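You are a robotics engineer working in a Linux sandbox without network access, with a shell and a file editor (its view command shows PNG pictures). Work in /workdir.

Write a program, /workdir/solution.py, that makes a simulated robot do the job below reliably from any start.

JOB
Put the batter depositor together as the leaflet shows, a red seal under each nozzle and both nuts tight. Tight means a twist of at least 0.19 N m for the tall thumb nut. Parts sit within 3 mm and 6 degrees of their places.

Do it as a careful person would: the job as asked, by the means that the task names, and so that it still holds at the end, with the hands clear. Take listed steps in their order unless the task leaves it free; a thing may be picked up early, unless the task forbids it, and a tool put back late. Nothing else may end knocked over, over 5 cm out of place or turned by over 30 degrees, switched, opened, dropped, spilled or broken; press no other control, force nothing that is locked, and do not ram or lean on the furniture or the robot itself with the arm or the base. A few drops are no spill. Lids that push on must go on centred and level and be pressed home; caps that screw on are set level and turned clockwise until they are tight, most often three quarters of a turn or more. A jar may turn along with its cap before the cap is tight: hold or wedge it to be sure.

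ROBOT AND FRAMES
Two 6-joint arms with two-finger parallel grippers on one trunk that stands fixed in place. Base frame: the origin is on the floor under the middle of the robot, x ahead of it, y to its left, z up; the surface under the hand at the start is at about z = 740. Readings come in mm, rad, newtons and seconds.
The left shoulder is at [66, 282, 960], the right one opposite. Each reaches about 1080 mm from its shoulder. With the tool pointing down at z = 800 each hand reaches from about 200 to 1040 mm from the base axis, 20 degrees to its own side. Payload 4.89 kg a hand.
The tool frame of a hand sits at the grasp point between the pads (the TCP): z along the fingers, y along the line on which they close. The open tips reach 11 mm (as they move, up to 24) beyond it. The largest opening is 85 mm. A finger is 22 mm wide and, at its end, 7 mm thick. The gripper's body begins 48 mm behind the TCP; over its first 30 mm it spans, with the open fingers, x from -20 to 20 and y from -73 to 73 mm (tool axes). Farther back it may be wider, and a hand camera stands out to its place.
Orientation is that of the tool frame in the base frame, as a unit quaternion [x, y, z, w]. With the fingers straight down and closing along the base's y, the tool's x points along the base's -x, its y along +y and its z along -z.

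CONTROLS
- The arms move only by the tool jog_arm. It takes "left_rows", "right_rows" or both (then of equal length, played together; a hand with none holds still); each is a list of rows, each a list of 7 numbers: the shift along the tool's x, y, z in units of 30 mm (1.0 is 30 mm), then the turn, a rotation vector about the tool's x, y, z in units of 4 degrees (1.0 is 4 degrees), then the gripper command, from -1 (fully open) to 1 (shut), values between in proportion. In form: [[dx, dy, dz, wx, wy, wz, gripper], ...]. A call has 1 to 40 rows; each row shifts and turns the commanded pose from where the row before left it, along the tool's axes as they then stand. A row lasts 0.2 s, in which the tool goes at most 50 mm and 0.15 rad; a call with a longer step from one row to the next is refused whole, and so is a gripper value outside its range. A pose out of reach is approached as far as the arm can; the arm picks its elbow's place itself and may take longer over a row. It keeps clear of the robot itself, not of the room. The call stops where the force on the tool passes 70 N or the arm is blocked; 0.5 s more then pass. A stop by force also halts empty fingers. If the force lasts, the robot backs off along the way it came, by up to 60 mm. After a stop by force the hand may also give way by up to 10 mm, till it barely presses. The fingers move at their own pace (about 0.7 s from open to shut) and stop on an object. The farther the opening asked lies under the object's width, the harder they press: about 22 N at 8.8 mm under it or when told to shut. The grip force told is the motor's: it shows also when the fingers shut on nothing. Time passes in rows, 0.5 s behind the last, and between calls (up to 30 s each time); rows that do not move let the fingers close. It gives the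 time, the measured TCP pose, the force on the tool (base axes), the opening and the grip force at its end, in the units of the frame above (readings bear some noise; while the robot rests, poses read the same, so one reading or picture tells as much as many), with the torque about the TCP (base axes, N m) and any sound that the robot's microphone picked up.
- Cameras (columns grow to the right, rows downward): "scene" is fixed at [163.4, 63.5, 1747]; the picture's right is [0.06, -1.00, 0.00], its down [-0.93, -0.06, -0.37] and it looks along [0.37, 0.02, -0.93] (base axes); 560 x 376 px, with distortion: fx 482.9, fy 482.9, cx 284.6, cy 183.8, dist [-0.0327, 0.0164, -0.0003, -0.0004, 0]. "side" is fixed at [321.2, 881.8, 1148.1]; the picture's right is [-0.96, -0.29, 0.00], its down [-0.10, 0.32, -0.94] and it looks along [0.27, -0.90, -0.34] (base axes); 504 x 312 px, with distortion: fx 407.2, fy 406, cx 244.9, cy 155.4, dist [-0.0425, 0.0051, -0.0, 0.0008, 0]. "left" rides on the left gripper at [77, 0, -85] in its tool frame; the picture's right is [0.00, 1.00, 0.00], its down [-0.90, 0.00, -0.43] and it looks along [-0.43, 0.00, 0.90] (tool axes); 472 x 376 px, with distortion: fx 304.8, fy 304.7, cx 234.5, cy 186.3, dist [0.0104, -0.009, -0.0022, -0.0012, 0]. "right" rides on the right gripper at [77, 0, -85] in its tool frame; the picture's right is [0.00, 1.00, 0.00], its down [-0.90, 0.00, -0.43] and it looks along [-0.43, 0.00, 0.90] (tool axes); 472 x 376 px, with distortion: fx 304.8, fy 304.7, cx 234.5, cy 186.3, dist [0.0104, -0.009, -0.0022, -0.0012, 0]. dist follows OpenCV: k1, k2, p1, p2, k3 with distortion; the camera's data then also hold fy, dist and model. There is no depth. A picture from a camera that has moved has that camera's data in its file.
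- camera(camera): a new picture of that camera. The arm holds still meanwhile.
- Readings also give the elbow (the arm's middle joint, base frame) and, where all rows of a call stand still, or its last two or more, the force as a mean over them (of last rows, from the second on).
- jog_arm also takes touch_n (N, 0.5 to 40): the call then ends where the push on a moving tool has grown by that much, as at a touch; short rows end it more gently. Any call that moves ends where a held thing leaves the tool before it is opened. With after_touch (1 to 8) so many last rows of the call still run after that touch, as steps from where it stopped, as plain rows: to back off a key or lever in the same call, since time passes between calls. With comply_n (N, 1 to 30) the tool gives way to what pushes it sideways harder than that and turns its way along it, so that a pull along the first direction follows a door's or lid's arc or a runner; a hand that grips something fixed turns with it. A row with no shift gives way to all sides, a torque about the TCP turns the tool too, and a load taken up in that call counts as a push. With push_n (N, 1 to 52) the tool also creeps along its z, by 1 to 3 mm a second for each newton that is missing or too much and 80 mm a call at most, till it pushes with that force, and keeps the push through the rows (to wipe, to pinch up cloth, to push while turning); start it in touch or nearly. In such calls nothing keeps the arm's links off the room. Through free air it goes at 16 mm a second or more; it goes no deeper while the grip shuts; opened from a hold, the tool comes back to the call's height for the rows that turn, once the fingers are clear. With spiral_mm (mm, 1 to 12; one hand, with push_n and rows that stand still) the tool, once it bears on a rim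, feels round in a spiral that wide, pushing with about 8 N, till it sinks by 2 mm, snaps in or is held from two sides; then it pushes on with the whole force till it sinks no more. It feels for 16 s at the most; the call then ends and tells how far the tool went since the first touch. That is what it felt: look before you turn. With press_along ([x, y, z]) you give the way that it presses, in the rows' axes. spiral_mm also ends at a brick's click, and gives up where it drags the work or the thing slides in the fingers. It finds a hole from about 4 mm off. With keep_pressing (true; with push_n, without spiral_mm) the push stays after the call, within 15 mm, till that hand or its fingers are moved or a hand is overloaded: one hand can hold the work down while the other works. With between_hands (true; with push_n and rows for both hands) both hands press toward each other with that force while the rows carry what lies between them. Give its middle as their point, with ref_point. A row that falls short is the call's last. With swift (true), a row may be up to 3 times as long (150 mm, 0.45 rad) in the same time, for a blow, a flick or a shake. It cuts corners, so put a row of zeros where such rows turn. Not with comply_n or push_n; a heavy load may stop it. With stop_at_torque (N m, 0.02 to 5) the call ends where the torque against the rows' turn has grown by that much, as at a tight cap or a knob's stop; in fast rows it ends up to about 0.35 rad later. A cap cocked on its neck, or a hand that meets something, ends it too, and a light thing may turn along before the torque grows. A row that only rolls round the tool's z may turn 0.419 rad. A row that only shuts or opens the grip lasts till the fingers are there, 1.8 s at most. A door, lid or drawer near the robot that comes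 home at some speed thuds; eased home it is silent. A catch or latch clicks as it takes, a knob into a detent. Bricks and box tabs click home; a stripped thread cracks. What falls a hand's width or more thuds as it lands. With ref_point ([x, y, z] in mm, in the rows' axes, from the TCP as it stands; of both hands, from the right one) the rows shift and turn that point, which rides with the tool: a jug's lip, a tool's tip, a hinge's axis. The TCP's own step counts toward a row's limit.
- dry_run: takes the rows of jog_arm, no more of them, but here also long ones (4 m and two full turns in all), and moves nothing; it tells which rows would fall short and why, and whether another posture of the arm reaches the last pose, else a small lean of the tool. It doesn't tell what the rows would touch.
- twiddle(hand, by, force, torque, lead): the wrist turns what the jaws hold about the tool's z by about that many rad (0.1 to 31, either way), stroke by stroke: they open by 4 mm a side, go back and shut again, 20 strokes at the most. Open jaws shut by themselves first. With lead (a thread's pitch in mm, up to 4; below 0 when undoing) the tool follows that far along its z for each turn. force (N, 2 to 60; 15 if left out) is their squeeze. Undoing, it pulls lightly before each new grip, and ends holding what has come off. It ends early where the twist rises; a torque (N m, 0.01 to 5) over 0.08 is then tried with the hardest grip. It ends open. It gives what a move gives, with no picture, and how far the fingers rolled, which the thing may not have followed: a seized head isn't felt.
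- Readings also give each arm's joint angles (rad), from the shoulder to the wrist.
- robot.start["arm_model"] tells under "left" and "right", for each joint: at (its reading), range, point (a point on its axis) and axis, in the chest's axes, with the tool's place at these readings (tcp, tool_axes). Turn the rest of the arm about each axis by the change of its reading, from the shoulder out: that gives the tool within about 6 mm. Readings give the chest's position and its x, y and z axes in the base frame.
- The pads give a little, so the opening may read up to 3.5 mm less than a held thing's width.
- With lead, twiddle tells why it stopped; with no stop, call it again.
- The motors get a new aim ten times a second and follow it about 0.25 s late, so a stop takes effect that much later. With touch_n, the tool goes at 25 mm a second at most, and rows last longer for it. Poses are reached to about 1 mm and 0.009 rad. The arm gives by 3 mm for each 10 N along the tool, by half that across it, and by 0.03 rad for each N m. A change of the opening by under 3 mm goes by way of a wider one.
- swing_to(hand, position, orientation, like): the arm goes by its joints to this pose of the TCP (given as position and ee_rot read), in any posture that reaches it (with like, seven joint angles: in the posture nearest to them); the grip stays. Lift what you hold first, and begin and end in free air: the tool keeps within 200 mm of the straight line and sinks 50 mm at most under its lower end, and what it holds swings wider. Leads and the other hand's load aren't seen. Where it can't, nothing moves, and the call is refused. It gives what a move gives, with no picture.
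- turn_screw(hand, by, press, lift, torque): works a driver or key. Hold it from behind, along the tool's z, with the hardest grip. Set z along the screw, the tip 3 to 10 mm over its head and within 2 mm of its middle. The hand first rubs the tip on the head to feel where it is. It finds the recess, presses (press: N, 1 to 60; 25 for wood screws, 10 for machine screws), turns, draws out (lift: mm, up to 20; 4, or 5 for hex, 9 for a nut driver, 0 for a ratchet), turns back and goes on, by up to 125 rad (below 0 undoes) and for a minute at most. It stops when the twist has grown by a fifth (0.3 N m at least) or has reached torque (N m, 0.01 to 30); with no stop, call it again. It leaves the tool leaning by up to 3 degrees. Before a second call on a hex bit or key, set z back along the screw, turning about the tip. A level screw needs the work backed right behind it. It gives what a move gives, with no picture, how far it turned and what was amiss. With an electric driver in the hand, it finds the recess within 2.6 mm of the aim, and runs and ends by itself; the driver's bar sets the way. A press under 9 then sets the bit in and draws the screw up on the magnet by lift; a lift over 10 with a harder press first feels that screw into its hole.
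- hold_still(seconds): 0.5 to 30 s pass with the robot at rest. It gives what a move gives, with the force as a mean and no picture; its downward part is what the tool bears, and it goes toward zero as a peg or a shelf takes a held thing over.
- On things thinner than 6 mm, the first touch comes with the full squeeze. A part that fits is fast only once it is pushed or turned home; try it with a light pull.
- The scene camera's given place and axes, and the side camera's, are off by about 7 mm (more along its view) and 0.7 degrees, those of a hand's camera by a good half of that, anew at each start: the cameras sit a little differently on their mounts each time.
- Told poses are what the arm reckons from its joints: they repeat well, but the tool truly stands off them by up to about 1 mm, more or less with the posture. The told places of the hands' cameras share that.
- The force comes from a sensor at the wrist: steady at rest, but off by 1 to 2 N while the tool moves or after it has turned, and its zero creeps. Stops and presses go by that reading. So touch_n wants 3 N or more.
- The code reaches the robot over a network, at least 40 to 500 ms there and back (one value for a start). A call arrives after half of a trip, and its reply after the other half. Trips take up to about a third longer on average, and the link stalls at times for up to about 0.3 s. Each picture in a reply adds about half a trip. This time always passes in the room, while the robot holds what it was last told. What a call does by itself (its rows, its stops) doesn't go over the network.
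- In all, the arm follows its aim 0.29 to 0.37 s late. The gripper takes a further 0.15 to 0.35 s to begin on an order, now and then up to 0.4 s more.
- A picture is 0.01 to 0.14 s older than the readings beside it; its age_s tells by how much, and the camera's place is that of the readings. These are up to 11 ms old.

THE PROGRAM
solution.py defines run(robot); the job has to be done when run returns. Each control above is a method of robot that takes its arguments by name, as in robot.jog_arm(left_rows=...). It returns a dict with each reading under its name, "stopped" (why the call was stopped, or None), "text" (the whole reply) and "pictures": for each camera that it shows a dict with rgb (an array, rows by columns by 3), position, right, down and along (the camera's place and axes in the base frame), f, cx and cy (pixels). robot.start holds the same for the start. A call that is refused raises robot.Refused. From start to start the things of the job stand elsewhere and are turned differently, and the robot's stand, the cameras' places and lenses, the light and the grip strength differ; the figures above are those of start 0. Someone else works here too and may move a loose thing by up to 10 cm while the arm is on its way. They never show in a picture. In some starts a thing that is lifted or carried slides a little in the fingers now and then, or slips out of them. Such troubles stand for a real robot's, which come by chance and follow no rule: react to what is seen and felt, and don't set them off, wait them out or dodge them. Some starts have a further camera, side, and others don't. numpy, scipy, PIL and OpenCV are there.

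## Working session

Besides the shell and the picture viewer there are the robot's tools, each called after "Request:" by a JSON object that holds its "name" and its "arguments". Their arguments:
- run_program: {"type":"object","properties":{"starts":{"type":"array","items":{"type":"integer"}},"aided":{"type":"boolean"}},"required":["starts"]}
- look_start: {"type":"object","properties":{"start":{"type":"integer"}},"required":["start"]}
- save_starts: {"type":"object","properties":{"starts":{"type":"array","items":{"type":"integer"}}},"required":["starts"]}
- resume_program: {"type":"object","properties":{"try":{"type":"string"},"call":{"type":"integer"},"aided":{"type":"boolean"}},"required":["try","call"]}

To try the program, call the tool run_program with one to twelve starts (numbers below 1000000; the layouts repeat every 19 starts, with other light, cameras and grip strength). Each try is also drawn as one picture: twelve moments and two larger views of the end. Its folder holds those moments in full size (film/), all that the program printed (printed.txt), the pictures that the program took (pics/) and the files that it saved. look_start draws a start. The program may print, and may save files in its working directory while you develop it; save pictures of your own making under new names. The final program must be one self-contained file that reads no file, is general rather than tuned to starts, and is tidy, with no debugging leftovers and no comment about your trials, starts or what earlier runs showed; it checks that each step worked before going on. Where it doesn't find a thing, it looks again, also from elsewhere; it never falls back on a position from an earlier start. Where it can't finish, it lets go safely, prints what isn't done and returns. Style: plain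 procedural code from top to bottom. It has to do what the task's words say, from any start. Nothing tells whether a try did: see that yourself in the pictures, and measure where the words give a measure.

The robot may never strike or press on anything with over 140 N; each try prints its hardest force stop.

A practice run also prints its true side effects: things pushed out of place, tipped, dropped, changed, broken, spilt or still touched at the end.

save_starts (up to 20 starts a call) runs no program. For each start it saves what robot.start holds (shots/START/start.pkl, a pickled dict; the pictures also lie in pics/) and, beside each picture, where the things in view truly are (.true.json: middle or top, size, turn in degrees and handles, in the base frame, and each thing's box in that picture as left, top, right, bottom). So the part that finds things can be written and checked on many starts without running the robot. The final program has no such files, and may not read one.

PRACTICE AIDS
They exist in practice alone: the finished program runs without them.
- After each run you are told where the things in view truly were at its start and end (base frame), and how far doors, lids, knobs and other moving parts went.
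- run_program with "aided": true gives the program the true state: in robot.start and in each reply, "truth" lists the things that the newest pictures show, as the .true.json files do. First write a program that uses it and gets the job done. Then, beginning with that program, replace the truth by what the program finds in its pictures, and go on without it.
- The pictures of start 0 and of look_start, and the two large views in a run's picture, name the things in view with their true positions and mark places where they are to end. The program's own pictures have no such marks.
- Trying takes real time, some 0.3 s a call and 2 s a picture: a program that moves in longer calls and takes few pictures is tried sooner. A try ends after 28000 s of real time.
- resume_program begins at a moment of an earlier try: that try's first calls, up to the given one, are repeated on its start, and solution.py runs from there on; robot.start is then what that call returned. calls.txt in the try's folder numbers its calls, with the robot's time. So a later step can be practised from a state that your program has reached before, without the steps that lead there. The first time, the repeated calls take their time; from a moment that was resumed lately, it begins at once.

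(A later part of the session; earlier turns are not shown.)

```bash
cd /workdir; cat src/30_find.py
```

```text
# ---------------------------------------------------------------- finding things on the table

# The patch that gives each thing away: tone, height, radius, least contrast.
MARKS = {'seal': (RED, 6, 17, 0.12), 'pin': (YELLOW, 26, 9, 0.25), 'nozzle': (GREY, 3, 20, 0.03),
         'nut': (DARK, 20, 14, 0.3), 'block': (HOLE, 22, 3.5, 0.15), 'valve': (HOLE, 12, 4.2, 0.15),
         'plate': (ON_BLUE, 6, 11, 0.2)}
# A toppled part: the point of it that shows as a patch, the axis and angles at which it can lie, and the patch.
RESTS = {'seal': ((0, 0, 4), Y, (90,), (RED, 12, 12, 0.12)),
         'pin': ((0, 0, 26), Y, (90, 180), (YELLOW, 8, 9, 0.25)),
         'nozzle': ((0, 0, 12), Y, (109,), (GREY, 12, 16, 0.03)),
         'nut': ((0, 0, 18), Y, (74, 90, 180), (BLACK, 12, 14, 0.25)),
         'valve': ((-139, 0, 14), unit(291 * X - 8 * Z), (90, 180, 270), (DARK, 18, 17, 0.3))}
# The least score for a sighting of a thing upright, toppled and at a slant.
LEAST = {'plate': (0.7, 0.5, 0.55), 'block': (0.8,), 'valve': (0.8, 0.58, 0.58), 'seal': (0.8, 0.62, 0.6),
         'pin': (0.8, 0.45, 0.45), 'nut': (0.8, 0.65, 0.75), 'nozzle': (0.48, 0.41, 0.58)}
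COUNTS = {'plate': 1, 'valve': 1, 'block': 1, 'seal': 4, 'pin': 1, 'nut': 2, 'nozzle': 4}
FLAT, FREE = np.array([10, 10, 0, 0, 0, 5.0]), np.array([2, 2, 2, 8, 8, 8.0])
CUBE = np.array(list(itertools.product(range(-3, 4), repeat=3)), float)


def doubt(pose):
    """What a sighting loses for each time that the hand has gone for such a one in vain."""
    return 0.15 * sum(distance(pose, other) < 12 and abs(tilt(pose) - tilt(other)) < 8 for other in state['missed'])


def outlying(point):
    """Whether this is so far out that a thing of the next job could be taken for a part."""
    return abs(point[1] - state['leaflet'][1, 3]) > AREA - 90


def guesses(view, kind):
    """Rough poses at which this picture may show such a thing standing on the table."""
    marks = {(HOLE, *mouth(x), 0.25) for x in PORTS} if kind == 'body' else [MARKS[kind]]
    places = np.vstack([blobs(view, *mark) for mark in marks]) * [1, 1, 0] + TABLE * Z
    if kind not in ('body', 'valve', 'plate'):
        return [frame(place) for place in places]
    poses = []
    for a, b in itertools.permutations(places, 2):
        if abs(np.linalg.norm(b - a) - 84) < 6 and np.linalg.norm(places - (a + b) / 2, axis=1).min() < 4:
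            middle = (a + b) / 2 + 21 * unit(b - a)
            poses += [frame(middle, turn(Z, heading(b - a) + flip)) for flip in ((0, 180) if kind == 'valve' else (0,))]
    return poses


def support(views, kind, pose):
    """How well the three best pictures show the thing near this pose."""
    near = in_sight(views, apply(pose, model_of(kind)[:, :3].mean(axis=0)))
    return np.mean(sorted(best_match([view], kind, [pose], grid(X, 3, Y, 3, 1))[1] for view in near)[-3:] or 0)


def sightings(views, kind):
    """All things of this kind that the pictures show, as (score, pose), the best first."""
    rough = [best_match([view], kind, [guess], grid(X, 12, Y, 12, 1.5)) for view in views for guess in guesses(view, kind)]
    found = []
    for pose, score in sorted(rough, key=lambda item: -item[1]):
        if score > 0.25 and all(distance(pose, other) > 15 for _, other in found):
            found.append((support(views, kind, pose), refine(in_sight(views, pose[:3, 3]), kind, pose, FLAT)))
    return sorted(found, key=lambda item: -item[0])


def meeting_places(places):
    """The spots where two or more of these places fall together."""
    spots = []
    for group in sorted((places[np.linalg.norm(places - place, axis=1) < 14] for place in places), key=len, reverse=True):
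        if len(group) > 1 and all(np.linalg.norm(group.mean(axis=0) - spot) > 16 for spot in spots):
            spots.append(group.mean(axis=0))
    return spots


def toppled_sightings(views, kind):
    """The same for parts that have fallen over on the table."""
    middle, axis, angles, mark = RESTS[kind]
    rests = [frame(rotation=turn(axis, angle)) @ frame(-np.array(middle)) for angle in angles]
    rests = [shifted(rest, -Z * apply(rest, SOLIDS[kind])[:, 2].min()) for rest in rests]
    places = np.vstack([blobs(view, *mark) for view in views]) * [1, 1, 0] + TABLE * Z
    model, step, found = 'toppled ' + kind, 20 if kind in PROFILES else 5, []
    for spot, rest in itertools.product(filter(on_free_table, meeting_places(places)), rests):
        near = nearest_views(views, spot)[:5]
        poses = [frame(spot, turn(Z, yaw)) @ rest for yaw in range(0, 360, step)]
        poses = [turned(pose, apply(pose, middle), turn(Z, step * share))
                 for pose in best_matches(near, model, poses, grid(X, 10, Y, 10, 2))[:40 // step]
                 for share in np.linspace(-0.5, 0.5, 7)]
        pose, _ = best_match(near, model, poses, grid(X, 2, Y, 2, 1))
        pose = refine(near, model, pose, np.array([3, 3, 0, 0, 0, step / 2]), pivot=spot)
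        found.append((agreement(near, model, pose)[0], pose))
    return found


def patch_spots(views, kind, known):
    """The spots, on the table or above it, at which the pictures agree on a patch that no known thing accounts for."""
    tone, _, *patch = RESTS[kind][3]
    places = np.zeros((0, 3))
    for view in views:
        rest = functools.reduce(mask_out, known, view)
        for height in (12, 35, DECK + 6, DECK + 22, DECK + 38):
            places = np.vstack([places, *(place for place in blobs(view, tone, height, *patch) if in_sight([rest], place))])
    return [spot for spot in meeting_places(places) if not outlying(spot)][:30]


def slanted_rounds(views, kind, known):
    """Rough poses of a round part at any slant, in groups that share a spot. Spots near the body come first."""
    spots = sorted(patch_spots(views, kind, known), key=lambda spot: np.linalg.norm(spot - state['body'][:3, 3]))[:14]
    if kind == 'nozzle':
        on_spigots = [apply(state['body'], [x, 0, SPIGOT_TOP + 9]) for x in PORTS if (kind, x) not in state['fitted']]
        on_tips = meeting_places(np.vstack([blobs(view, HOLE, 38, 9, 0.2) for view in views]) - 12 * Z)
        spots = spots[:6] + on_spigots + list(filter(on_free_table, on_tips))[:5]
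    slants = [turn(way, angle) for angle in range(0, 91 if kind == 'seal' else 181, 18)
              for way in spokes(1 + int(18 * np.sin(np.radians(angle))))]
    return [[frame(spot, slant) @ frame(-np.array(RESTS[kind][0])) for slant in slants] for spot in spots]


def slanted_valves(views, kind, known):
    """The same for a valve with its handle on the table and its bar propped up."""
    middle, groups = np.array(RESTS[kind][0]), []
    for _, pose in sorted(toppled_sightings(views, kind), key=lambda item: -item[0])[:1]:
        slants = itertools.product(range(0, 360, 4), range(0, 25, 4), (0, 90, 180, 270))
        groups.append([frame(apply(pose, middle), turn(Z, yaw) @ turn(Y, -rise) @ turn(X, roll)) @ frame(-middle)
                       for yaw, rise, roll in slants])
    return groups


def slanted_plates(views, kind, known):
    """The same for the plate. It lies along the places that look blue from nearly all sides."""
    middle = state['leaflet'][:3, 3] - 150 * X
    places = np.array([middle + height * Z + grid(X, 350, Y, AREA - 90, 5) for height in range(0, 135, 5)])
    seen, blue = 0, 0
    for view in views:
        pixels = project(view, places)
        free = sample(view['free'], pixels) > 0.99
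        seen, blue = seen + free, blue + free * (sample(view['hue'] @ TONE_WEIGHTS[BLUE], pixels) > TONE_LEVELS[BLUE])
    cloud = places[(blue > 2) & (blue > 0.7 * seen)]
    on_leaflet = apply(inverse(state['leaflet']), cloud)
    cloud = cloud[(on_leaflet[:, 2] > 40) | (np.abs(on_leaflet[:, 1]) > 230)]
    if len(cloud) < 30:
        return []
    along = np.linalg.svd(cloud - cloud.mean(axis=0), full_matrices=False)[2][0]
    centre = cloud.mean(axis=0) + along * np.percentile((cloud - cloud.mean(axis=0)) @ along, (2, 98)).mean()
    return [[frame(centre, turn(Z, heading(along) + yaw) @ turn(Y, rise - np.degrees(np.arcsin(along[2]))) @ turn(X, roll))
             @ frame(-4 * Z) for yaw, rise, roll in itertools.product((-2, 0, 2), (-6, -3, 0, 3, 6), range(-70, 71, 10))]]


def slanted_sighting(views, kind, things):
    """The likeliest pose of a part that leans on something or lies on top of it, or None."""
    known = [apply(pose, SOLIDS[part]) for part, pose in placed(things) if part in PROFILES or part == 'leaflet']
    model, found = 'toppled ' + kind, []
    groups, shifts = {'plate': (slanted_plates, 5 * CUBE),
                      'valve': (slanted_valves, CUBE[::9])}.get(kind, (slanted_rounds, 3 * CUBE))
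    for poses in groups(views, kind, known):
        near = nearest_views(views, np.mean([apply(pose, SOLIDS[kind].mean(axis=0)) for pose in poses], axis=0))[:3]
        pose, _ = best_match(near, model, best_matches(near, model, poses, shifts)[:20], CUBE)
        centre = apply(pose, SOLIDS[kind].mean(axis=0))
        pose = refine(near, model, pose, FREE, pivot=centre)
        score = agreement(near, model, pose)[0]
        if score > LEAST[kind][2] and not outlying(centre) and all(np.linalg.norm(centre - other.mean(axis=0)) > 8 for other in known):
            found.append((score - doubt(pose), pose))
    return max(found, key=lambda item: item[0], default=(0, None))[1]


def find_leaflet(views):
    lean = turn(Y, -LEAFLET_LEAN)
    pose, _ = best_match(views, 'leaflet', [frame([860, -60, TABLE + 2], lean)], grid(X, 180, Y, 260, 4))
    pose = refine(views, 'leaflet', pose, FLAT)
    return pose, agreement(views, 'leaflet', pose)[0]


def find_body(views):
    """Keeps the body's pose if the pictures bear it out, and finds it anew if not."""
    options = []
    for (_, sighted), slip in itertools.product(sightings(views, 'body')[:3], (-42, 0, 42)):
        pose = sighted @ frame(slip * X, turn(Z, 0 if sighted[1, 0] > 0 else 180))
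        options.append((support(views, 'body', pose), refine(views, 'body', pose, FLAT)))
    if state['body'] is not None:
        options.append((support(views, 'body', state['body']) + 0.1, state['body']))
    score, pose = max(options, key=lambda option: option[0], default=(0, None))
    if score < 0.45:
        raise RuntimeError('the body is not in sight')
    state['body'] = pose


def solve_mount(hand, views, body):
    """Finds how the hand's camera really sits, from pictures of the four spigots.

    Returns the misfit in pixels and the body's pose as this arm reckons it.
    """
    mouths = np.array([[x, 0, SPIGOT_TOP] for x in PORTS])

    def unpack(values):
        state['mount'][hand] = frame(values[:3], Rotation.from_rotvec(values[3:6], degrees=True).as_matrix())
        return shifted(body @ frame(rotation=turn(Z, values[9])), values[6:9])

    def misfit(values, seen):
        places = apply(unpack(values), mouths)
        errors = [project(view, places[k]) - pixel for view, k, pixel in seen]
        return np.concatenate([*errors, values[:3] / 40, values[3:6] / 4, values[8:9] / 4])

    values, error = np.zeros(10), np.inf
    for reach in (18, 3):
        pose, seen = unpack(values), []
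        near = [pose @ frame(up * Z, turn(Z, yaw)) for up in (-7, 0, 7) for yaw in (-1.5, 0, 1.5)]
        for view in views:
            match, _ = best_match([view], 'mouths', near, grid(X, reach, Y, reach, 1.0))
            for k, place in enumerate(apply(match, mouths)):
                hole, _ = best_match([view], 'spigot', [frame(place)], grid(X, 5, Y, 5, 0.5))
                hole = refine([view], 'spigot', hole, np.array([5, 5, 0, 0, 0, 0.0]), reaches=(2, 2))
                if agreement([view], 'spigot', hole, least=1)[0] > 0.7:
                    seen.append((view, k, project(view, hole[:3, 3])))
        if len(seen) < 3 * len(views):
            return np.inf, unpack(np.zeros(10))
        result = least_squares(misfit, values, args=(seen,), loss='soft_l1', f_scale=0.3)
        values, error = result.x, np.percentile(np.abs(result.fun), 90)
    return error, unpack(values)


# ---------------------------------------------------------------- checks from close by

def locate(view, kind, pose):
    pose, _ = best_match([view], kind, [pose], grid(X, 9, Y, 9, 1), 0.4)
    pose = refine([view], kind, pose, FLAT)
    return pose, agreement([view], kind, pose, least=0.4)[0]


def check_body(views):
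    """Whether the body is still in its place, which it then corrects.

    Nozzles have some play on the spigots, so a small shift of all four is not taken for the body's.
    """
    body = shifted(state['body'], Z * (state['calibrated'][views[0]['hand']] - state['body'][2, 3]))
    pose, _ = best_match(views, 'mouths', [body], grid(X, 4, Y, 4, 1), 0.25)
    pose = refine(views, 'mouths', pose, np.array([2, 2, 0, 0, 0, 0.1 * len(views) ** 2]))
    if agreement(views, 'mouths', pose, least=0.25)[0] < 0.55:
        return False
    covered = all(('nozzle', x) in state['fitted'] for x in PORTS)
    state['body'] = body if covered and distance(pose, body) < 1.5 and angle_between(pose, body) < 0.6 else pose
    return True


def seen_in_hand(view):
    """The held part's pose in the tool's frame. It can have slid and turned between the pads since it was taken."""
    held = state['held']
    model, pose, axes = 'loose ' + held['kind'], view['tool'] @ held['taken'], view['tool'][:3, :3]
    pivot, slides = apply(view['tool'], 18 * Z), grid(X, 0, Z, 14, 0.5) - 4 * Z
    options = []
    for angle in np.arange(-3, 4) * (8 if held['kind'] in PROFILES else 2):
        swung = turned(pose, pivot, turn(axes[:, 1], angle))
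        scores = agreement([view], model, swung, slides, 0.3) - 0.006 * np.abs(slides[:, 2]) - 0.015 * abs(angle)
        options.append((scores.max(), shifted(swung, slides[scores.argmax()])))
    seen = max(options, key=lambda option: option[0])[1]
    seen = refine([view], model, seen, np.array([0.15, 0.3, 1.5, 0, 0.5, 0]), axes, pivot, (2, 2, 2))
    moved = distance(seen, pose) > 2.3 or angle_between(seen, pose) > (7 if held['kind'] in PROFILES else 1.5)
    return inverse(view['tool']) @ seen if moved else held['taken']


# What shows that a part is on its seat: the model, its least score, the freedom of the fit, and how far off it may seem.
SIGNS = {'valve': ('handle', 0.32, (3, 0.5, 0.3, 0, 0, 0), 3.5), 'pin': ('pin', 0.35, (0.6, 0.6, 1.5, 0, 0, 0), 4),
         'seal': ('loose seal', 0.55, (0.6, 0.6, 1.5, 0, 0, 0), 2), 'nozzle': ('nozzle tip', 0.62, (1, 1, 1.5, 0, 0, 0), 2.8),
         'plate': ('plate', 0.4, (0.5, 0.5, 3, 1, 1, 0.3), 2.5), 'nut': ('loose nut', 0.45, (0.6, 0.6, 1.5, 0, 0, 0), 4)}


def seen_near_seat(views, kind, seat):
    """The pose of the part that shows at this seat, or None."""
    model, least, freedom, _ = SIGNS[kind]
    pose = state['body'] @ seat
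    pose = refine(views, 'loose plate' if kind == 'plate' else model, pose, np.array(freedom), pose[:3, :3])
    return pose if max(agreement([view], model, pose, least=0.4)[0] for view in views) > least else None


def seen_in_place(views, kind, seat):
    pose = seen_near_seat(views, kind, seat)
    if pose is None:
        return False
    errors = apply(inverse(state['body'] @ seat) @ pose, SOLIDS[kind]) - SOLIDS[kind]
    return np.abs(errors).max() < SIGNS[kind][3]
```

```bash
cd /workdir; cat src/40_motion.py; cd dev; ls; cat S.sh L.sh vv.py t19.py t20.py
```

```text
# ---------------------------------------------------------------- reach and room

def slab(x0, x1, half_width, heights, step=6.0):
    xs, ys = (np.linspace(a, b, int((b - a) / step) + 2) for a, b in ((x0, x1), (-half_width, half_width)))
    return np.array(list(itertools.product(xs, ys, heights)))


SOLIDS = {kind: np.vstack([spokes(16) * r + Z * z for r, z in profile]) for kind, profile in PROFILES.items()}
SOLIDS.update(
    valve=np.vstack([slab(-124, VALVE_TIP, 7, (0, 12)), slab(-154, -124, 13, (0, 14, 28))]),
    plate=slab(-124, 124, 19, (0, 8)),
    block=slab(-25, 25, 25, (8, 22)),
    fence=slab(-500, 200, 5, (40, 80, 120, 160), 30),
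    leaflet=np.vstack([slab(0, 325, 212, (0,), 12), slab(0, 30, 212, (0,), 5)]),
    body=np.vstack([slab(-132, 132, 58, (3,)), slab(-128, 128, 40, (22,), 10), slab(-124, 124, 22, (42, 57, DECK)),
                    *(spokes(12) * 9 + [x, 0, SPIGOT_TOP - 2] for x in PORTS),
                    *(spokes(6) * 3 + [x, 0, z] for x in STUDS for z in (STUD_TOP, STUD_TOP - 12))]))


def placed(things):
    """The kinds and poses of these things and of the parts fitted so far."""
    return ([(thing['kind'], thing['pose']) for thing in things]
            + [(kind, state['body'] @ seat) for (kind, _), seat in state['fitted'].items()])


def obstacles(but=None):
    """Points on everything that is known to stand on the table, and a fence toward the next job's things."""
    things = placed(thing for thing in state['things'] if thing is not but)
    if state['body'] is not None:
        things.append(('body', state['body']))
    if state['leaflet'] is not None:
        things.append(('fence', frame(state['leaflet'][:3, 3] - (AREA + 35) * Y)))
    return np.vstack([np.zeros((1, 3))] + [apply(pose, SOLIDS[kind]) for kind, pose in things])


def pointing(yaw, pitch=0.0, roll=0.0):
    """The tool pointing down; with pitch, its fingers lean toward the heading `yaw`."""
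    return turn(Z, yaw) @ turn(Y, -pitch) @ turn(X, roll) @ np.diag([-1.0, 1.0, -1.0])


def arm_points(hand, pose):
    """The arm's heading, and the places of its two last wrist joints and of the forearm's end."""
    wrist = pose[:3, 3] - 242 * pose[:3, 2]
    ray = wrist - SHOULDER * [1, SIDE[hand], 1]
    azimuth = heading(ray) + SIDE[hand] * np.degrees(np.arcsin(134 / max(np.hypot(*ray[:2]), 134)))
    sideways = turn(Z, azimuth) @ Y
    knuckle = wrist - 100 * unit(np.cross(pose[:3, 2], sideways))
    return azimuth, wrist, knuckle, knuckle - sideways * (ray @ sideways)


def posture(hand, pose):
    """The arm's stretch from the shoulder to the forearm's end, its heading, and the wrist's roll."""
    azimuth, wrist, knuckle, forearm = arm_points(hand, pose)
    forward = unit(wrist - knuckle)
    roll = np.degrees(np.arctan2(np.cross(forward, pose[:3, 0]) @ pose[:3, 2], -forward @ pose[:3, 0]))
    return np.linalg.norm(forearm - SHOULDER * [1, SIDE[hand], 1]), azimuth, roll


def clearance(hand, pose, width, points, load=None, between_fingers=0.0):
    """The gap from these points to the hand, the wrist and the load (points in the tool's frame)."""
    tip, half = tip_reach(width), width / 2
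    points = np.vstack([points[np.linalg.norm(points - pose[:3, 3], axis=1) < 380], np.zeros(3)])
    local = apply(inverse(pose), points)
    folded = np.column_stack([local[:, 0], np.abs(local[:, 1]), local[:, 2]])
    boxes = [(folded, (-11, between_fingers / 2, tip - 38), (11, half + 7.5, tip)),
             (folded, (-9, between_fingers / 2, tip - 38), (9, half + 14, tip - 12)),
             (folded, (-20, 0, -60), (20, half + 32, tip - 38)),
             (folded, (-20, 0, -105), (20, 62 + half / 4, -42)),
             (folded, (-45, 0, -300), (45, 45, -70)),
             (folded, (40, 0, -130), (108, 24, -72))]
    if load is not None:
        boxes.append((local, load.min(axis=0), load.max(axis=0)))
    gaps = [np.linalg.norm(np.maximum(np.maximum(low - p, p - high), 0), axis=1).min() for p, low, high in boxes]
    gaps += [min(np.linalg.norm(points - joint, axis=1).min(), joint[2] - TABLE) - 70 for joint in arm_points(hand, pose)[1:]]
    return min(gaps)


def reachable(hand, pose):
    stretch, _, roll = posture(hand, pose)
    return 150 < stretch < 800 and abs(roll) < 165


def within_reach(hand, pose):
    """The pose, drawn toward the shoulder as far as the arm needs."""
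    for _ in range(60):
        stretch, azimuth, _ = posture(hand, pose)
        if stretch < 800:
            break
        pose = shifted(pose, turn(Z, azimuth) @ X * -5)
    return pose


def between(hand, start, end, step):
    """Poses from start to end, eased at both ends, turning the way that the wrist allows."""
    ends = []
    for pose in (start, end):
        axis = np.cross(-Z, pose[:3, 2])
        lean = unit(axis) * np.degrees(np.arctan2(np.linalg.norm(axis), -pose[2, 2]))
        near = sum(posture(hand, pose)[1:])
        yaw = near + wrapped(heading(turn(lean, -1) @ -pose[:3, 0]) - near)
        ends.append(np.concatenate([pose[:3, 3], lean, [yaw]]))
    span = ends[1] - ends[0]
    count = int(max(np.linalg.norm(span[:3]) / step, np.linalg.norm(span[3:]) / 6.5)) + 1
    shares = np.cumsum([0.4, *np.ones(count), 0.4] if count > 1 else [1.0])
    return [frame(v[:3], turn(v[3:6], 1) @ pointing(v[6])) for v in ends[0] + np.outer(shares / shares[-1], span)]


# ---------------------------------------------------------------- moving
# A step that goes wrong raises RuntimeError; the part's loop then clears up and tries again.

def note(reply):
    state['readings'].update(reply)
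    return reply


def tool(hand):
    readings = state['readings']
    return frame(readings[hand + '_position'], Rotation.from_quat(readings[hand + '_ee_rot']).as_matrix())


def opening(hand):
    return state['readings'][hand + '_width']


def load_of(hand):
    """Points on what this hand holds, in the tool's frame, or None."""
    held = state['held']
    return apply(held['pose'], SOLIDS[held['kind']]) if held and held['hand'] == hand else None


def jog(robot, hand, poses, **options):
    """Plays the poses as rows. Returns why the robot stopped early, or None."""
    rows, last = [], tool(hand)
    for pose in poses:
        step = inverse(last) @ pose
        rows.append(np.concatenate([step[:3, 3] / 30, Rotation.from_matrix(step[:3, :3]).as_rotvec(degrees=True) / 4,
                                    [np.clip(1 - state['asked'][hand] / 42.5, -1, 1)]]).tolist())
        last = pose
    for first in range(0, len(rows), 40):
        stopped = note(robot.jog_arm(**{hand + '_rows': rows[first:first + 40]}, **options))['stopped']
        if load_of(hand) is not None and opening(hand) < max(state['held']['width'] - 8, 3):
            raise RuntimeError(f'the grip on the {state["held"]["kind"]} is lost')
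        if stopped:
            return stopped
    return None


def set_fingers(robot, hand, width):
    if width != state['asked'][hand]:
        state['asked'][hand] = width
        jog(robot, hand, [tool(hand)] * 2)


def move(robot, hand, *goals):
    """Straight moves through free air. The last row is a short one, since the arm lands best after such a row."""
    poses = [tool(hand)]
    for goal in goals:
        poses += between(hand, poses[-1], goal, 45 if load_of(hand) is None else 32)
    back = poses[-2][:3, 3] - poses[-1][:3, 3]
    poses.insert(-1, shifted(poses[-1], 4 * (unit(back) if np.linalg.norm(back) > 3 else Z)))
    stopped = jog(robot, hand, poses[1:])
    if stopped:
        raise RuntimeError(f'the {hand} arm stopped: {stopped}')


def feel(robot, hand, goal, limit, step=2.5):
    """A slow straight move that ends at a touch. Returns whether it was ended."""
    start = tool(hand)
    count = max(int(distance(start, goal) / step), 1)
    way = goal[:3, 3] - start[:3, 3]
    return jog(robot, hand, [shifted(goal, -way * k / count) for k in reversed(range(count))], touch_n=limit)


def travel(robot, hand, goal):
    """Up, across above whatever is in the way, and down to the goal."""
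    start, points = tool(hand), obstacles()
    routes = []
    for height in (185, 230, 280, 340) if load_of(hand) is None else (110, 150, 185, 230, 280, 340):
        ends = [within_reach(hand, shifted(pose, Z * max(TABLE + height - pose[2, 3], 0))) for pose in (start, goal)]
        gap = min(clearance(hand, pose, state['asked'][hand] or opening(hand), points, load_of(hand))
                  for pose in between(hand, *ends, 20))
        routes.append((gap, ends))
        if gap > 20:
            break
    move(robot, hand, *max(routes, key=lambda route: route[0])[1], goal)


def park(robot, hand):
    rest = frame([380, 500 * SIDE[hand], TABLE + 330], pointing(0))
    if distance(tool(hand), rest) > 20:
        travel(robot, hand, rest)


def make_way(robot, hand):
    park(robot, HANDS[1 - HANDS.index(hand)])


# ---------------------------------------------------------------- looking

def look(robot, hand):
    return make_view(hand, robot.camera(camera=hand)['pictures'][hand], tool(hand), opening(hand))


def aimed_at(point, rotation, reach):
    return frame(point - rotation @ (LENS + GAZE * reach), rotation)


def scan(robot, offset=0.0):
    """Pictures of the whole table from both hands."""
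    views = []
    for hand in HANDS:
        make_way(robot, hand)
        inner, outer = (60, 290) if hand == 'left' else (-160, -390)
        for x, y in ((440, inner), (630, inner), (810, inner), (810, outer), (630, outer), (440, outer)):
            goal = aimed_at(np.array([x - abs(offset), y + offset, TABLE + 420]), pointing(0, -15), 0)
            travel(robot, hand, within_reach(hand, goal))
            set_fingers(robot, hand, 85)
            views.append(look(robot, hand))
    return views


def look_around(robot, hand, point, aims):
    """Pictures of the point. An aim is a swing from the body's front, a pitch, a roll and a distance."""
    make_way(robot, hand)
    if load_of(hand) is None:
        state['asked'][hand] = 85
    views = []
    for swing, pitch, roll, reach in aims:
        rotation = pointing(heading(state['body'][:3, 0]) - 90 - SIDE[hand] * swing, pitch, roll)
        travel(robot, hand, within_reach(hand, aimed_at(point, rotation, reach)))
        view = look(robot, hand)
        views.append(view if load_of(hand) is None else mask_out(view, apply(view['tool'], load_of(hand))))
    return views


def calibrate(robot, hand):
    views = look_around(robot, hand, apply(state['body'], SPIGOT_TOP * Z),
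                        [(-80, 0, 0, 215), (0, 0, 25, 220), (0, 20, 0, 220), (0, 0, -25, 220),
                         (0, 0, 0, 330), (45, -10, 0, 215), (90, 20, 0, 230), (90, 0, 0, 205)])
    error, body = solve_mount(hand, views, state['body'])
    if error > 1.0:
        state['mount'][hand] = np.eye(4)
        raise RuntimeError(f'the {hand} camera does not see the body in one place')
    state['calibrated'][hand] = body[2, 3]
    state['body'] = body


def inspect_body(robot):
    """Close pictures of the body from three sides. Follows it if it has been moved."""
    hand = state['held']['hand'] if state['held'] else 'left' if state['body'][1, 3] > 0 else 'right'
    for reach in (270, 400, 270):
        views = look_around(robot, hand, apply(state['body'], 100 * Z), [(0, 0, 24, reach), (0, 15, 0, reach), (0, 0, -24, reach)])
        if reach == 400:
            find_body(views)
        elif check_body(views):
            return views
    raise RuntimeError('the body is not seen clearly')


def on_free_table(point, things=()):
    """Whether a loose part can have its middle here: in this job's area, and not inside another thing."""
    for thing in [{'kind': kind, 'pose': state[kind]} for kind in ('body', 'leaflet')] + list(things):
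        footprint = cv2.convexHull(apply(thing['pose'], SOLIDS[thing['kind']])[:, :2].astype(np.float32))
        if cv2.pointPolygonTest(footprint, point[:2].tolist(), True) > -4:
            return False
    return abs(point[1] - state['leaflet'][1, 3]) < AREA


def find_things(views, close_views):
    """The leaflet, the pin block and the loose parts. Where too few are clearly upright, it seeks toppled ones too."""
    things = [{'kind': 'leaflet', 'pose': state['leaflet']}]
    for kind, count in COUNTS.items():
        loose = count - sum(fitted == kind for fitted, _ in state['fitted'])
        if not loose:
            continue
        found = [(score - LEAST[kind][0], pose) for score, pose in sightings(views, kind)]
        margin = {'nozzle': 0.25, 'nut': 0.11}.get(kind, 0)
        if kind in RESTS and len(likeliest(kind, found, things, margin)) < loose:
            found += [(score - LEAST[kind][1], pose) for score, pose in toppled_sightings(views, kind)]
        chosen, clear = likeliest(kind, found, things, 0), likeliest(kind, found, things, max(margin, 0.1))
        if kind != 'block' and close_views and len(clear) < loose:
            pose = slanted_sighting(views + close_views, kind, things + clear)
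            if pose is not None and all(distance(pose, thing['pose']) > 20 for thing in chosen):
                chosen.insert(0, {'kind': kind, 'pose': pose})
        things += sorted(chosen, key=lambda thing: doubt(thing['pose']))[:loose]
    return things


def likeliest(kind, found, things, least):
    """The sightings that can all be true, best first. Far ones must be clearer; those that proved false come last."""
    found = [(margin - 0.1 * outlying(pose[:3, 3]), pose) for margin, pose in found]
    chosen = []
    for margin, pose in sorted(found, key=lambda sighting: doubt(sighting[1]) - sighting[0]):
        if margin > least and on_free_table(apply(pose, SOLIDS[kind].mean(axis=0)), things + chosen):
            chosen.append({'kind': kind, 'pose': pose})
    return chosen


def survey(robot):
    """Pictures of the table, each time from other places. Finds the body and the leaflet; calibrates the cameras once."""
    views = scan(robot, (0, 45, -45)[state['surveys'] % 3])
    state['surveys'] += 1
    find_body(views)
    for hand in HANDS:
        if hand not in state['calibrated']:
            calibrate(robot, hand)
    state['leaflet'] = find_leaflet([view for view in views if view['told'][0, 3] > 680])[0]
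    return views
L.sh
S.sh
a.png
b.png
base.py
build.sh
cal0.pkl
e1.py
e2.py
e3.py
ed.py
footer.py
geo.py
m0.png
m1.png
m2.png
m3.png
mont.py
o1
o2
off.py
st_1.pkl
st_10.pkl
st_11.pkl
st_12.pkl
st_15.pkl
st_16.pkl
st_17.pkl
st_18.pkl
st_2.pkl
st_3.pkl
st_5.pkl
st_8.pkl
summ.py
sv.py
t1.py
t10.py
t11.py
t12.py
t13.py
t14.py
t15.py
t16.py
t17.py
t18.py
t19.py
t2.py
t20.py
t21.py
t22.py
t23.py
t24.py
t25.py
t3.py
t4.py
t5.py
t6.py
t7.py
t8.py
t9.py
tile.py
trace.py
vv.py
x1.py
x10.py
x2.py
x3.py
x4.py
x5.py
x6.py
x7.py
x8.py
x9.py
python3 /workdir/dev/summ.py "$@" | sed "s/RuntimeError//" | grep -v "test drop" | cut -c1-170 | grep -vE "^#[0-9]+ v[0-9]+ \w+ \w (p[78] )?(e\(-?[0-2] -?[01] -?[01] t[0-2]\) )?(T-?[0-9]+\.[0-9] )?([SW]-?[01]\.[0-9](\(.{3}\))? )?mT$" | grep -v '^$'
awk -v a=$2 -v b=$3 '{s=$1; sub(/#/,"",s); if (s+0>=a && s+0<=b) print}' /workdir/runs/$1/log.txt | sed -E 's/ T \[[^]]*\]//; s/ t [0-9.]+ / /; s/^ +//' | cut -c1-${4:-190}
from sv import *
I=[]
for a in sys.argv[3:]:
    run,ns=a.split(':')
    for n in ns.split(','):
        n=int(n); v=view(run,n%nviews(run)); h=state['held']
        I.append(draw(v,[('loose '+h['kind'],v['tool']@h['pose'])] if h else [],float(sys.argv[2]),text='%s v%d #%d'%(run[-3:],v['n'],v['call'])))
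cv2.imwrite('/workdir/dev/a.png',cat(I,int(sys.argv[1])))
from sv import *
import re
R={};I=[]
for d in sorted(glob.glob('/workdir/runs/'+sys.argv[1])):
    txt=open(d+'/log.txt').read(); run=d.split('/')[-1]
    for vs,k,x,z,res in re.findall(r'seen_in_place \[(.*?)\] (\w+) <(\S+) \S+ (\S+).*-> (\w+)',txt):
        if k not in sys.argv[2].split(','): continue
        V=[view(run,int(n[1:])) for n in vs.split()]
        if len(V)>1: check_body(V)
        pose=state['body']@frame([float(x),0,float(z)]); m,least,fr,tol=SIGNS[k]
        f=refine(V,'loose plate' if k=='plate' else m,pose,np.array(fr),pose[:3,:3])
        off=np.abs(apply(inverse(pose)@f,SOLIDS[k])-SOLIDS[k]).max(); sc=[agreement([v],m,f,least=.4)[0] for v in V]
        R.setdefault((k,len(V),res),[]).append([off,max(sc)])
        if res=='False' and max(sc)>.3:
            print(run,vs,k,(inverse(pose)@f)[:3,3],round(off,1),np.array(sc)); I+=[draw(v,[(m,f)],1) for v in V]
for k,r in sorted(R.items()): print(k,len(r),np.percentile(r,[0,50,100],axis=0).T.round(2).tolist())
if I: cv2.imwrite('a.png',cat(I[:6],3))
from sv import *
CZ={'seal':(0,0,4),'pin':(0,0,17.5),'nozzle':(0,0,19),'nut':(0,0,14),'plate':(0,0,4),'valve':(-1,0,14),'block':(0,0,11)}
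import re
for a in sys.argv[1:]:
    run,n,kind=a.split(':'); n=int(n)%nviews(run); k=1 if kind=='valve' else 0
    V=[view(run,n+j-k) for j in range(-12,0)]; C=[view(run,n+j) for j in range(3)]; check_body(C); T=runtruth(V+C)
    t0=time.time(); state['missed']=[]; state['blocked']=[]; h=[]; review_seats(C,kind); state['things']=th=find_things(V,C)+h
    def tt(kind,p):
        c=apply(p,CZ[kind]); d,t,n=min([(np.linalg.norm(q-c),t['tilt'],n) for n,q,t in T]); return (f"T{t}e{d:.0f}" if n==kind else n[:6]) if d<30 else 'X'
    print(a,[(t['tilt'],int(c[2])) for n,c,t in T if n==kind],[x for k,x in state['fitted'] if k==kind],'t%.0f'%(time.time()-t0))
    for t in th:
        if t['kind']==kind:
            p=plan_grasp(t,seat_of(kind,0)); print('   ',round(tilt(t['pose'])),tt(kind,t['pose']),np.round(p[0]),p[1:2],p[2:3] and p[2][0],p[3:],flush=True)
```

```bash
cd /workdir/dev; cat sv.py trace.py x8.py; sh S.sh '025_start82'
```

```text
from off import *
def view(run,n):
    d=load(f'/workdir/runs/{run}/v_{n:03d}.pkl'); state.clear(); state.update(d['state'])
    if 'covered' in state: state['fitted']={(k,s[0,3]):s for k,s in state['fitted']}; state['held']=state['held'][d['hand']]; state['held'] and state['held'].update(hand=d['hand'],seen=state['held']['pose'])
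    v=make_view(d['hand'],d['pic'],d['tool'],d['width']); v['rgb']=d['pic']['rgb']; v['truth']=d['truth']; v['call']=d['call']; v['n']=n; return v
if __name__=='__main__':
    run=sys.argv[1]; cols=int(sys.argv[2]); sc=float(sys.argv[3]); I=[]
    for n in map(int,sys.argv[4:]):
        v=view(run,n); h=state['held']
        I.append(draw(v,[(h['kind'],v['tool']@h['pose'])] if h else [],sc,text='v%d #%d'%(n,v['call'])))
    cv2.imwrite('/workdir/dev/a.png',cat(I,cols))
TRACE_IN = 'survey pick lower_onto slide_valve_in push_valve_home turn_nut set_down drag_clear take_stock inspect_body'
TRACE_OUT = 'solve_mount sight_seat locate seen_in_hand check_body seen_in_place plan_grasp_ find_things'


# drop test: opens the fingers for a moment somewhere in a carry
TRIES = 18
def run_nut_down(robot, x): state['done'].add(('run down', x))
def tighten_nut(robot, x): state['done'].add(('tight', x))
_D = {'at': None}
_fit0 = fit
def fit(robot, kind, x):
    _D['at'], _D['n'] = _D['plan'].pop((kind, x), None), 0
    _fit0(robot, kind, x)
class _Dropper:
    def __init__(s, r): s.r = r
    def __getattr__(s, n): return getattr(s.r, n)
    def __str__(s): return ''
    def jog_arm(s, **kw):
        h = state['held']
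        if h and _D['at'] and h['hand'] + '_rows' in kw:
            _D['n'] += 1
            if _D['n'] == _D['at'][0]:
                rows = kw[h['hand'] + '_rows']; k = int(len(rows) * _D['at'][1]); _D['at'] = None
                rows = [list(r) for r in (rows + [[0] * 6 + [1]] * 8)[:k + 4] + [[0] * 6 + [1]] * 4]
                for r in rows[k:k + 3]: r[6] = 1 - (h['width'] + 16) / 42.5
                kw[h['hand'] + '_rows'] = rows[:40]
                mark('! DROP', h['kind'], _D['n'], k)
                rep = s.r.jog_arm(**kw); note(rep)
                raise RuntimeError('test drop')
        return s.r.jog_arm(**kw)
def experiment(robot):
    rng = np.random.default_rng(int(abs(robot.start['pictures']['scene']['position'][0]) * 1000))
    steps = STEPS[:13]
    w = np.array([1 / len(SEATS[k][0]) for k, _ in steps])
    _D['plan'] = {steps[i]: (1, rng.uniform(*SPAN)) if rng.random() < P1 else (2, rng.uniform(0, 0.9)) for i in rng.choice(13, NDROP, False, w / w.sum())}
    _run(_Dropper(robot))
NDROP, SPAN, P1 = 3, (0.55, 1), 0.5
===== 025_start82
#68 v29 valve r e(1 0 2 t0) SEEN(-0.0 -0.3 4.1 a0.7)
#85 ! slide_valve_in ('the valve binds in the bore')
#94 v33 valve r e(1 -0 -3 t2) SEEN(-0.1 -0.2 -0.5 a0.6) mT
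#139 v41 seal l e(-1 -0 -1 t3) T7.5 S1.9(0.2) mT
#188 ! DROP nozzle 1 15
#227 v68 TOPPLED nozzle <715.5 71.3 813.4 y2.2 z(-17.5 11.3)> <715.8 71.0 813.4 y3.1 z(-17.7 11.0)> 0.90
#232 ! pick ('the fingers missed the nozzle') nozF nozT nozF nozF
#310 v94 plate r e(-0 0 1 t0) T1.5 W-0.1 mF plaT
#329 ! DROP nut 1 13
#381 v118 TOPPLED nut <298.1 -298.9 747.4 y-179.4 z(-74.0 -0.6)> <290.4 -290.7 747.4 y178.9 z(-74.0 1.1)> 0.18
#381 ! pick ('the nut is not where it was') nutT nutF
#416 ! pick ('no loose nut is in sight') nutT nutF
#449 ! pick ('no loose nut is in sight') nutT nutF
#484 v164 TOPPLED nut <297.9 -224.0 747.4 y179.5 z(-74.0 0.4)> <291.5 -219.2 747.4 y-179.6 z(-74.0 -0.4)> 0.20
#484 ! pick ('the nut is not where it was') nutT nutF
#518 ! pick ('no loose nut is in sight') nutT nutF
#551 ! pick ('no loose nut is in sight') nutT nutF
#586 v210 TOPPLED nut <297.8 -293.2 747.4 y179.9 z(-74.0 0.1)> <293.7 -286.3 747.4 y178.1 z(-73.9 1.8)> 0.33
#586 ! pick ('the nut is not where it was') nutT nutF
#620 ! pick ('no loose nut is in sight') nutT nutF
#653 ! pick ('no loose nut is in sight') nutT nutF
```

```bash
cd /workdir/dev; sh L.sh 025_start82 183 312 220 | grep -vE "jog_arm|camera" | head -70
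```

```text
#183 ~  l 19  <381.6 500.6 1071.0 y-0.5 z(-0.2 0.0)v> F [-1.4, -1.6, 0.3] w 42.8 0.0 
#184 ~  r 23  <832.4 -150.4 815.6 y59.9 z(-0.1 -0.1)v> F [0.5, -0.5, 0.7] w 38.0 0.1 
#185 locate v52 nozzle <831.9 -150.8 740.0 y0.0 z(0.0 0.0)> -> [<831.8 -150.9 740.0 y0.0 z(0.0 0.0)> 0.97]
#186 ~  r 2  <830.9 -151.4 804.9 y59.9 z(-0.1 -0.1)v> F [0.3, -0.4, 0.7] w 38.0 0.1 
#187 +  r 8 {'touch_n': 6} <832.9 -150.9 769.5 y60.4 z(0.2 -0.1)v> F [0.4, -0.2, 0.0] w 38.0 0.0 
#188 ~  r 2  <832.8 -151.0 769.7 y60.4 z(0.4 0.4)v> F [0.1, -0.2, -0.1] w 23.2 42.3 
#188 > lower_onto  <63.0 0.0 80.0 y-60.4 z(0.0 0.0)>
#188 ! DROP nozzle 1 15
#189 +  r 23  <715.7 115.2 898.7 y89.8 z(-0.4 0.2)v> F [-0.4, -0.2, -0.2] w 0.0 32.3 heard: thud
#189 ! sight_seat RuntimeError('test drop')
#189 ! lower_onto RuntimeError('test drop')
#189 > take_stock  nozzle
#190 + hold_still r 0 {'seconds': 1.0} <715.7 115.2 898.7 y89.8 z(-0.4 0.2)v> F [-0.4, 0.3, 0.0] w 0.0 32.9 
#190 > survey 
#191 ~  r 21  <378.0 -499.3 1067.4 y-0.2 z(0.2 -0.1)v> F [1.8, -0.8, -0.5] w 0.0 33.2 
#192 ~  l 14  <449.1 105.4 1058.0 y0.1 z(-14.7 0.2)v> F [-0.8, -0.8, 1.0] w 42.8 0.1 
#193 ~  l 2  <449.2 105.4 1057.3 y0.1 z(-14.7 0.2)v> F [-1.4, -1.2, 1.5] w 85.1 0.1 
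#194 TRUTH steel nozzle [787.0, 34.0, 754.0] 58.00 tilt 104
#195 ~  l 10  <637.3 105.7 1057.5 y0.1 z(-15.1 -0.0)v> F [-1.2, -2.0, 1.6] w 85.1 0.1 
#197 ~  l 8  <758.5 118.2 1057.1 y0.1 z(-15.2 -0.0)v> F [-1.4, -2.3, 0.7] w 85.1 0.2 
#199 ~  l 10  <812.8 334.6 1058.0 y0.1 z(-15.2 -0.0)v> F [-1.3, -1.8, 1.7] w 85.1 0.1 
#201 ~  l 9  <636.9 335.0 1057.2 y0.1 z(-15.1 -0.0)v> F [-1.5, -1.3, 1.7] w 85.1 0.0 
#203 ~  l 10  <447.6 335.1 1057.4 y-0.3 z(-14.8 -0.1)v> F [-0.9, -2.1, 1.7] w 85.1 0.0 
#205 ~  l 9  <380.3 500.4 1069.4 y0.1 z(0.1 -0.2)v> F [-1.3, -1.9, -0.7] w 85.1 0.1 
#206 ~  r 14  <446.9 -115.1 1059.3 y0.1 z(-14.8 0.2)v> F [1.8, -0.8, -0.6] w 0.0 33.0 
#207 ~  r 2  <447.0 -115.2 1059.4 y0.1 z(-14.8 0.2)v> F [2.4, -0.9, -0.7] w 85.1 0.2 
#209 ~  r 10  <637.9 -115.3 1057.5 y-0.0 z(-15.1 -0.2)v> F [1.7, -1.7, -0.8] w 85.1 0.1 
#211 ~  r 8  <763.2 -126.0 1057.9 y0.1 z(-14.9 0.2)v> F [1.8, -1.3, -0.3] w 85.1 0.0 
#213 ~  r 10  <811.8 -345.1 1057.8 y-0.0 z(-15.1 -0.1)v> F [2.3, -1.3, -0.1] w 85.1 0.1 
#215 ~  r 9  <637.5 -344.2 1058.4 y-0.0 z(-15.1 -0.1)v> F [2.1, -1.2, -0.3] w 85.1 0.0 
#217 ~  r 10  <446.7 -344.7 1057.6 y-0.0 z(-15.1 -0.1)v> F [1.9, -0.6, -0.9] w 85.1 0.0 
#218 < survey [v53 v54 v55 v56 v57 v58 v59 v60 v61 v62 v63 v64]
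#218 > inspect_body 
#219 ~  r 9  <380.5 -499.3 1069.6 y-0.3 z(0.0 0.3)v> F [2.2, -1.4, 0.1] w 85.1 0.1 
#220 ~  l 19  <673.8 -14.0 983.1 y-0.2 z(0.2 24.0)v> F [-1.1, -1.6, 0.4] w 85.1 0.1 
#222 ~  l 10  <635.8 51.2 983.1 y-0.2 z(14.9 -0.0)v> F [-1.0, -1.8, -0.7] w 85.1 0.1 
#224 ~  l 10  <674.9 115.6 984.7 y0.1 z(0.1 -23.8)v> F [-1.3, -1.8, -0.1] w 85.1 0.0 
#225 check_body [v65 v66 v67] -> True
#225 < inspect_body [v65 v66 v67]
#225 seen_in_place [v65 v66 v67] nozzle <63.0 0.0 80.0 y0.0 z(0.0 0.0)> -> False
#225 seen_in_place [v65 v66 v67] nozzle <21.0 0.0 80.0 y0.0 z(0.0 0.0)> -> False
#225 seen_in_place [v65 v66 v67] nozzle <-21.0 0.0 80.0 y0.0 z(0.0 0.0)> -> False
#225 seen_in_place [v65 v66 v67] nozzle <-63.0 0.0 80.0 y0.0 z(0.0 0.0)> -> False
#225 find_things [v53 v54 v55 v56 v57 v58 v59 v60 v61 v62 v63 v64] [v65 v66 v67] -> [leaflet<879.2 102.3 742.0 y-0.6 z(-55.0 0.5)> plate<504.3 -54.3 740.0 y-101.3 z(0.0 0.0)> block<829.7 245.3 740.0 y-0.2 z(0.0 0.0)> nut
#225 > pick  nozzle <63.0 0.0 80.0 y0.0 z(0.0 0.0)>
#226 ~  l 12  <708.2 74.9 888.7 y-33.0 z(-0.2 -0.2)v> F [-0.5, -1.3, 0.7] w 37.5 0.1 
#227 locate v68 toppled nozzle <715.5 71.3 813.4 y2.2 z(-17.5 11.3)> -> [<715.8 71.0 813.4 y3.1 z(-17.7 11.0)> 0.90]
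#228 ~  l 2  <709.4 76.1 880.2 y-32.5 z(-0.2 -0.2)v> F [-0.7, -1.4, 0.8] w 37.5 0.0 
#229 +  l 9 {'touch_n': 6} <709.1 74.8 844.3 y-32.0 z(-0.0 0.4)v> F [-0.3, 0.7, -0.1] w 37.5 0.0 
#230 ~  l 2  <709.0 74.6 844.3 y-32.0 z(0.4 0.2)v> F [-0.7, -0.6, -0.6] w 17.7 41.7 
#231 ~  l 2  <709.0 74.6 844.3 y-32.0 z(-0.0 0.3)v> F [0.3, 0.1, -0.4] w 37.3 0.1 
#232 ~  l 2  <708.5 75.5 889.1 y-32.0 z(0.4 0.2)v> F [0.0, 0.6, -1.3] w 37.3 0.0 
#232 ! pick RuntimeError('the fingers missed the nozzle')
#232 > take_stock  nozzle
#233 + hold_still r 0 {'seconds': 1.0} <380.6 -499.6 1069.3 y-0.2 z(0.0 0.3)v> F [2.3, -1.5, -0.5] w 85.1 0.0 
#233 > survey 
#234 ~  l 12  <447.2 15.3 1058.7 y-0.1 z(-15.2 -0.1)v> F [-0.4, -1.0, 0.4] w 37.3 0.2 
#235 ~  l 2  <447.7 15.3 1058.8 y-0.1 z(-15.2 -0.1)v> F [-0.5, -0.6, 0.3] w 84.9 0.0 
#237 ~  l 10  <637.0 15.8 1057.8 y-0.1 z(-15.2 -0.1)v> F [0.0, -0.4, 0.1] w 84.9 0.1 
#239 ~  l 8  <727.3 45.3 1059.1 y0.3 z(-15.1 -0.2)v> F [-0.5, -0.3, 0.9] w 84.9 0.0 
#241 ~  l 10  <797.2 245.3 1058.0 y-0.1 z(-14.8 0.4)v> F [-1.7, 0.2, 0.8] w 84.9 0.0 
#243 ~  l 9  <636.9 245.3 1058.0 y-0.1 z(-14.9 -0.2)v> F [0.2, 0.3, 0.6] w 84.9 0.0 
#245 ~  l 10  <447.7 244.2 1058.3 y0.0 z(-15.2 0.2)v> F [-0.8, -0.3, 0.2] w 84.9 0.0 
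#247 ~  l 11  <379.3 499.9 1068.8 y-0.0 z(0.2 0.1)v> F [-0.8, 0.1, -0.1] w 84.9 0.0 
#248 ~  r 12  <446.1 -205.0 1057.5 y0.2 z(-14.8 -0.3)v> F [2.4, -1.8, -0.8] w 85.1 0.1 
#250 ~  r 10  <637.2 -205.6 1057.3 y-0.1 z(-15.1 0.1)v> F [2.3, -1.3, -0.7] w 85.1 0.1 
#252 ~  r 9  <792.7 -206.5 1058.5 y-0.1 z(-15.1 0.1)v> F [2.2, -1.4, -0.2] w 85.1 0.2 
#254 ~  r 11  <818.3 -435.0 1058.5 y-0.1 z(-15.1 0.1)v> F [2.0, -1.1, -0.4] w 85.1 0.0 
#256 ~  r 10  <637.4 -436.0 1057.0 y0.3 z(-14.8 -0.6)v> F [2.6, -1.2, -0.2] w 85.1 0.0 
#258 ~  r 10  <447.5 -434.4 1058.2 y-0.1 z(-15.1 0.2)v> F [2.9, -1.2, -0.3] w 85.1 0.1 
```

```bash
cd /workdir/dev; sh L.sh 025_start82 259 312 220 | grep -vE "^#[0-9]+ [~+] " | head -60; python3 vv.py 2 1.5 025_start82:65,66,67,68
```

```text
#259 < survey [v69 v70 v71 v72 v73 v74 v75 v76 v77 v78 v79 v80]
#259 > inspect_body 
#266 check_body [v81 v82 v83] -> True
#266 < inspect_body [v81 v82 v83]
#266 seen_in_place [v81 v82 v83] nozzle <63.0 0.0 80.0 y0.0 z(0.0 0.0)> -> False
#266 seen_in_place [v81 v82 v83] nozzle <21.0 0.0 80.0 y0.0 z(0.0 0.0)> -> True
#266 seen_in_place [v81 v82 v83] nozzle <-21.0 0.0 80.0 y0.0 z(0.0 0.0)> -> False
#266 seen_in_place [v81 v82 v83] nozzle <-63.0 0.0 80.0 y0.0 z(0.0 0.0)> -> False
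#266 find_things [v69 v70 v71 v72 v73 v74 v75 v76 v77 v78 v79 v80] [v81 v82 v83] -> [leaflet<879.3 104.6 742.0 y-0.5 z(-55.0 0.4)> plate<504.4 -54.3 740.0 y78.7 z(0.0 0.0)> block<829.8 245.3 740.0 y0.1 z(0.0 0.0)> nut<76
#266 > pick  nozzle <63.0 0.0 80.0 y0.0 z(0.0 0.0)>
#269 locate v84 nozzle <751.2 -226.2 740.0 y-0.0 z(0.0 0.0)> -> [<751.5 -226.3 740.0 y-0.0 z(0.0 0.0)> 0.97]
#272 > lower_onto  <63.0 0.0 80.0 y-60.0 z(0.0 0.0)>
#274 TRUTH steel nozzle [714.0, 114.0, 888.0] 30.00 tilt 0
#274 seen_in_hand v85 -> <-0.7 -0.0 30.1 y60.0 z(0.1 0.0)v>
#274 check_body [v85] -> True
#274 sight_seat  <63.0 0.0 80.0 y-60.0 z(0.0 0.0)> [0 0 50] -> <714.8 112.4 850.1 y89.9 z(-0.0 -0.1)v>
#279 TRUTH steel nozzle [715.0, 113.0, 839.0] 30.00 tilt 0
#279 seen_in_place [v86] nozzle <63.0 0.0 80.0 y0.0 z(0.0 0.0)> -> True
#279 > pick  nozzle <-21.0 0.0 80.0 y0.0 z(0.0 0.0)>
#281 locate v87 nozzle <881.0 -207.2 740.0 y-0.0 z(0.0 0.0)> -> [<881.0 -207.3 740.0 y-0.0 z(0.0 0.0)> 0.96]
#284 > lower_onto  <-21.0 0.0 80.0 y-60.2 z(0.0 0.0)>
#286 TRUTH steel nozzle [715.0, 29.0, 888.0] 49.00 tilt 0
#286 seen_in_hand v88 -> <0.1 -0.0 30.0 y60.2 z(0.1 0.0)v>
#286 check_body [v88] -> True
#286 sight_seat  <-21.0 0.0 80.0 y-60.2 z(0.0 0.0)> [0 0 50] -> <714.8 29.4 850.0 y89.9 z(-0.0 -0.1)v>
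#291 TRUTH steel nozzle [715.0, 29.0, 839.0] 49.00 tilt 0
#291 TRUTH steel nozzle [787.0, 34.0, 754.0] 58.00 tilt 103
#291 seen_in_place [v89] nozzle <-21.0 0.0 80.0 y0.0 z(0.0 0.0)> -> True
#291 > pick  nozzle <-63.0 0.0 80.0 y0.0 z(0.0 0.0)>
#293 locate v90 nozzle <815.5 10.8 740.2 y-0.0 z(0.6 0.9)> -> [<815.9 11.1 740.2 y-0.6 z(0.6 0.9)> 0.74]
#296 > lower_onto  <-63.0 0.0 80.0 y-135.7 z(0.0 0.0)>
#298 TRUTH steel nozzle [715.0, -13.0, 889.0] -102.00 tilt 1
#298 TRUTH steel nozzle [791.0, 48.0, 753.0] -62.00 tilt 99
#298 seen_in_hand v91 -> <-0.6 0.0 29.3 y135.7 z(0.0 -0.0)v>
#298 check_body [v91] -> True
#298 sight_seat  <-63.0 0.0 80.0 y-135.7 z(0.0 0.0)> [0 0 50] -> <715.0 -13.4 849.4 y89.9 z(0.0 -0.0)v>
#303 TRUTH steel nozzle [715.0, -13.0, 839.0] -102.00 tilt 0
#303 seen_in_place [v92] nozzle <-63.0 0.0 80.0 y0.0 z(0.0 0.0)> -> True
#303 > pick  plate <0.0 0.0 84.0 y0.0 z(0.0 0.0)>
#305 locate v93 plate <504.4 -54.3 740.0 y78.7 z(0.0 0.0)> -> [<504.9 -54.8 740.0 y78.7 z(0.0 0.0)> 1.00]
#308 > lower_onto  <0.0 0.0 84.0 y0.0 z(0.0 0.0)>
#310 TRUTH clamp plate [665.0, 51.0, 892.0] 90.00 tilt 0
#310 seen_in_hand v94 -> <0.1 -0.0 23.4 y0.0 z(-0.3 0.0)v>
#310 check_body [v94] -> True
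#310 sight_seat  <0.0 0.0 84.0 y0.0 z(0.0 0.0)> [0 50 65] -> <715.1 50.2 847.4 y89.9 z(0.0 0.3)v>
```

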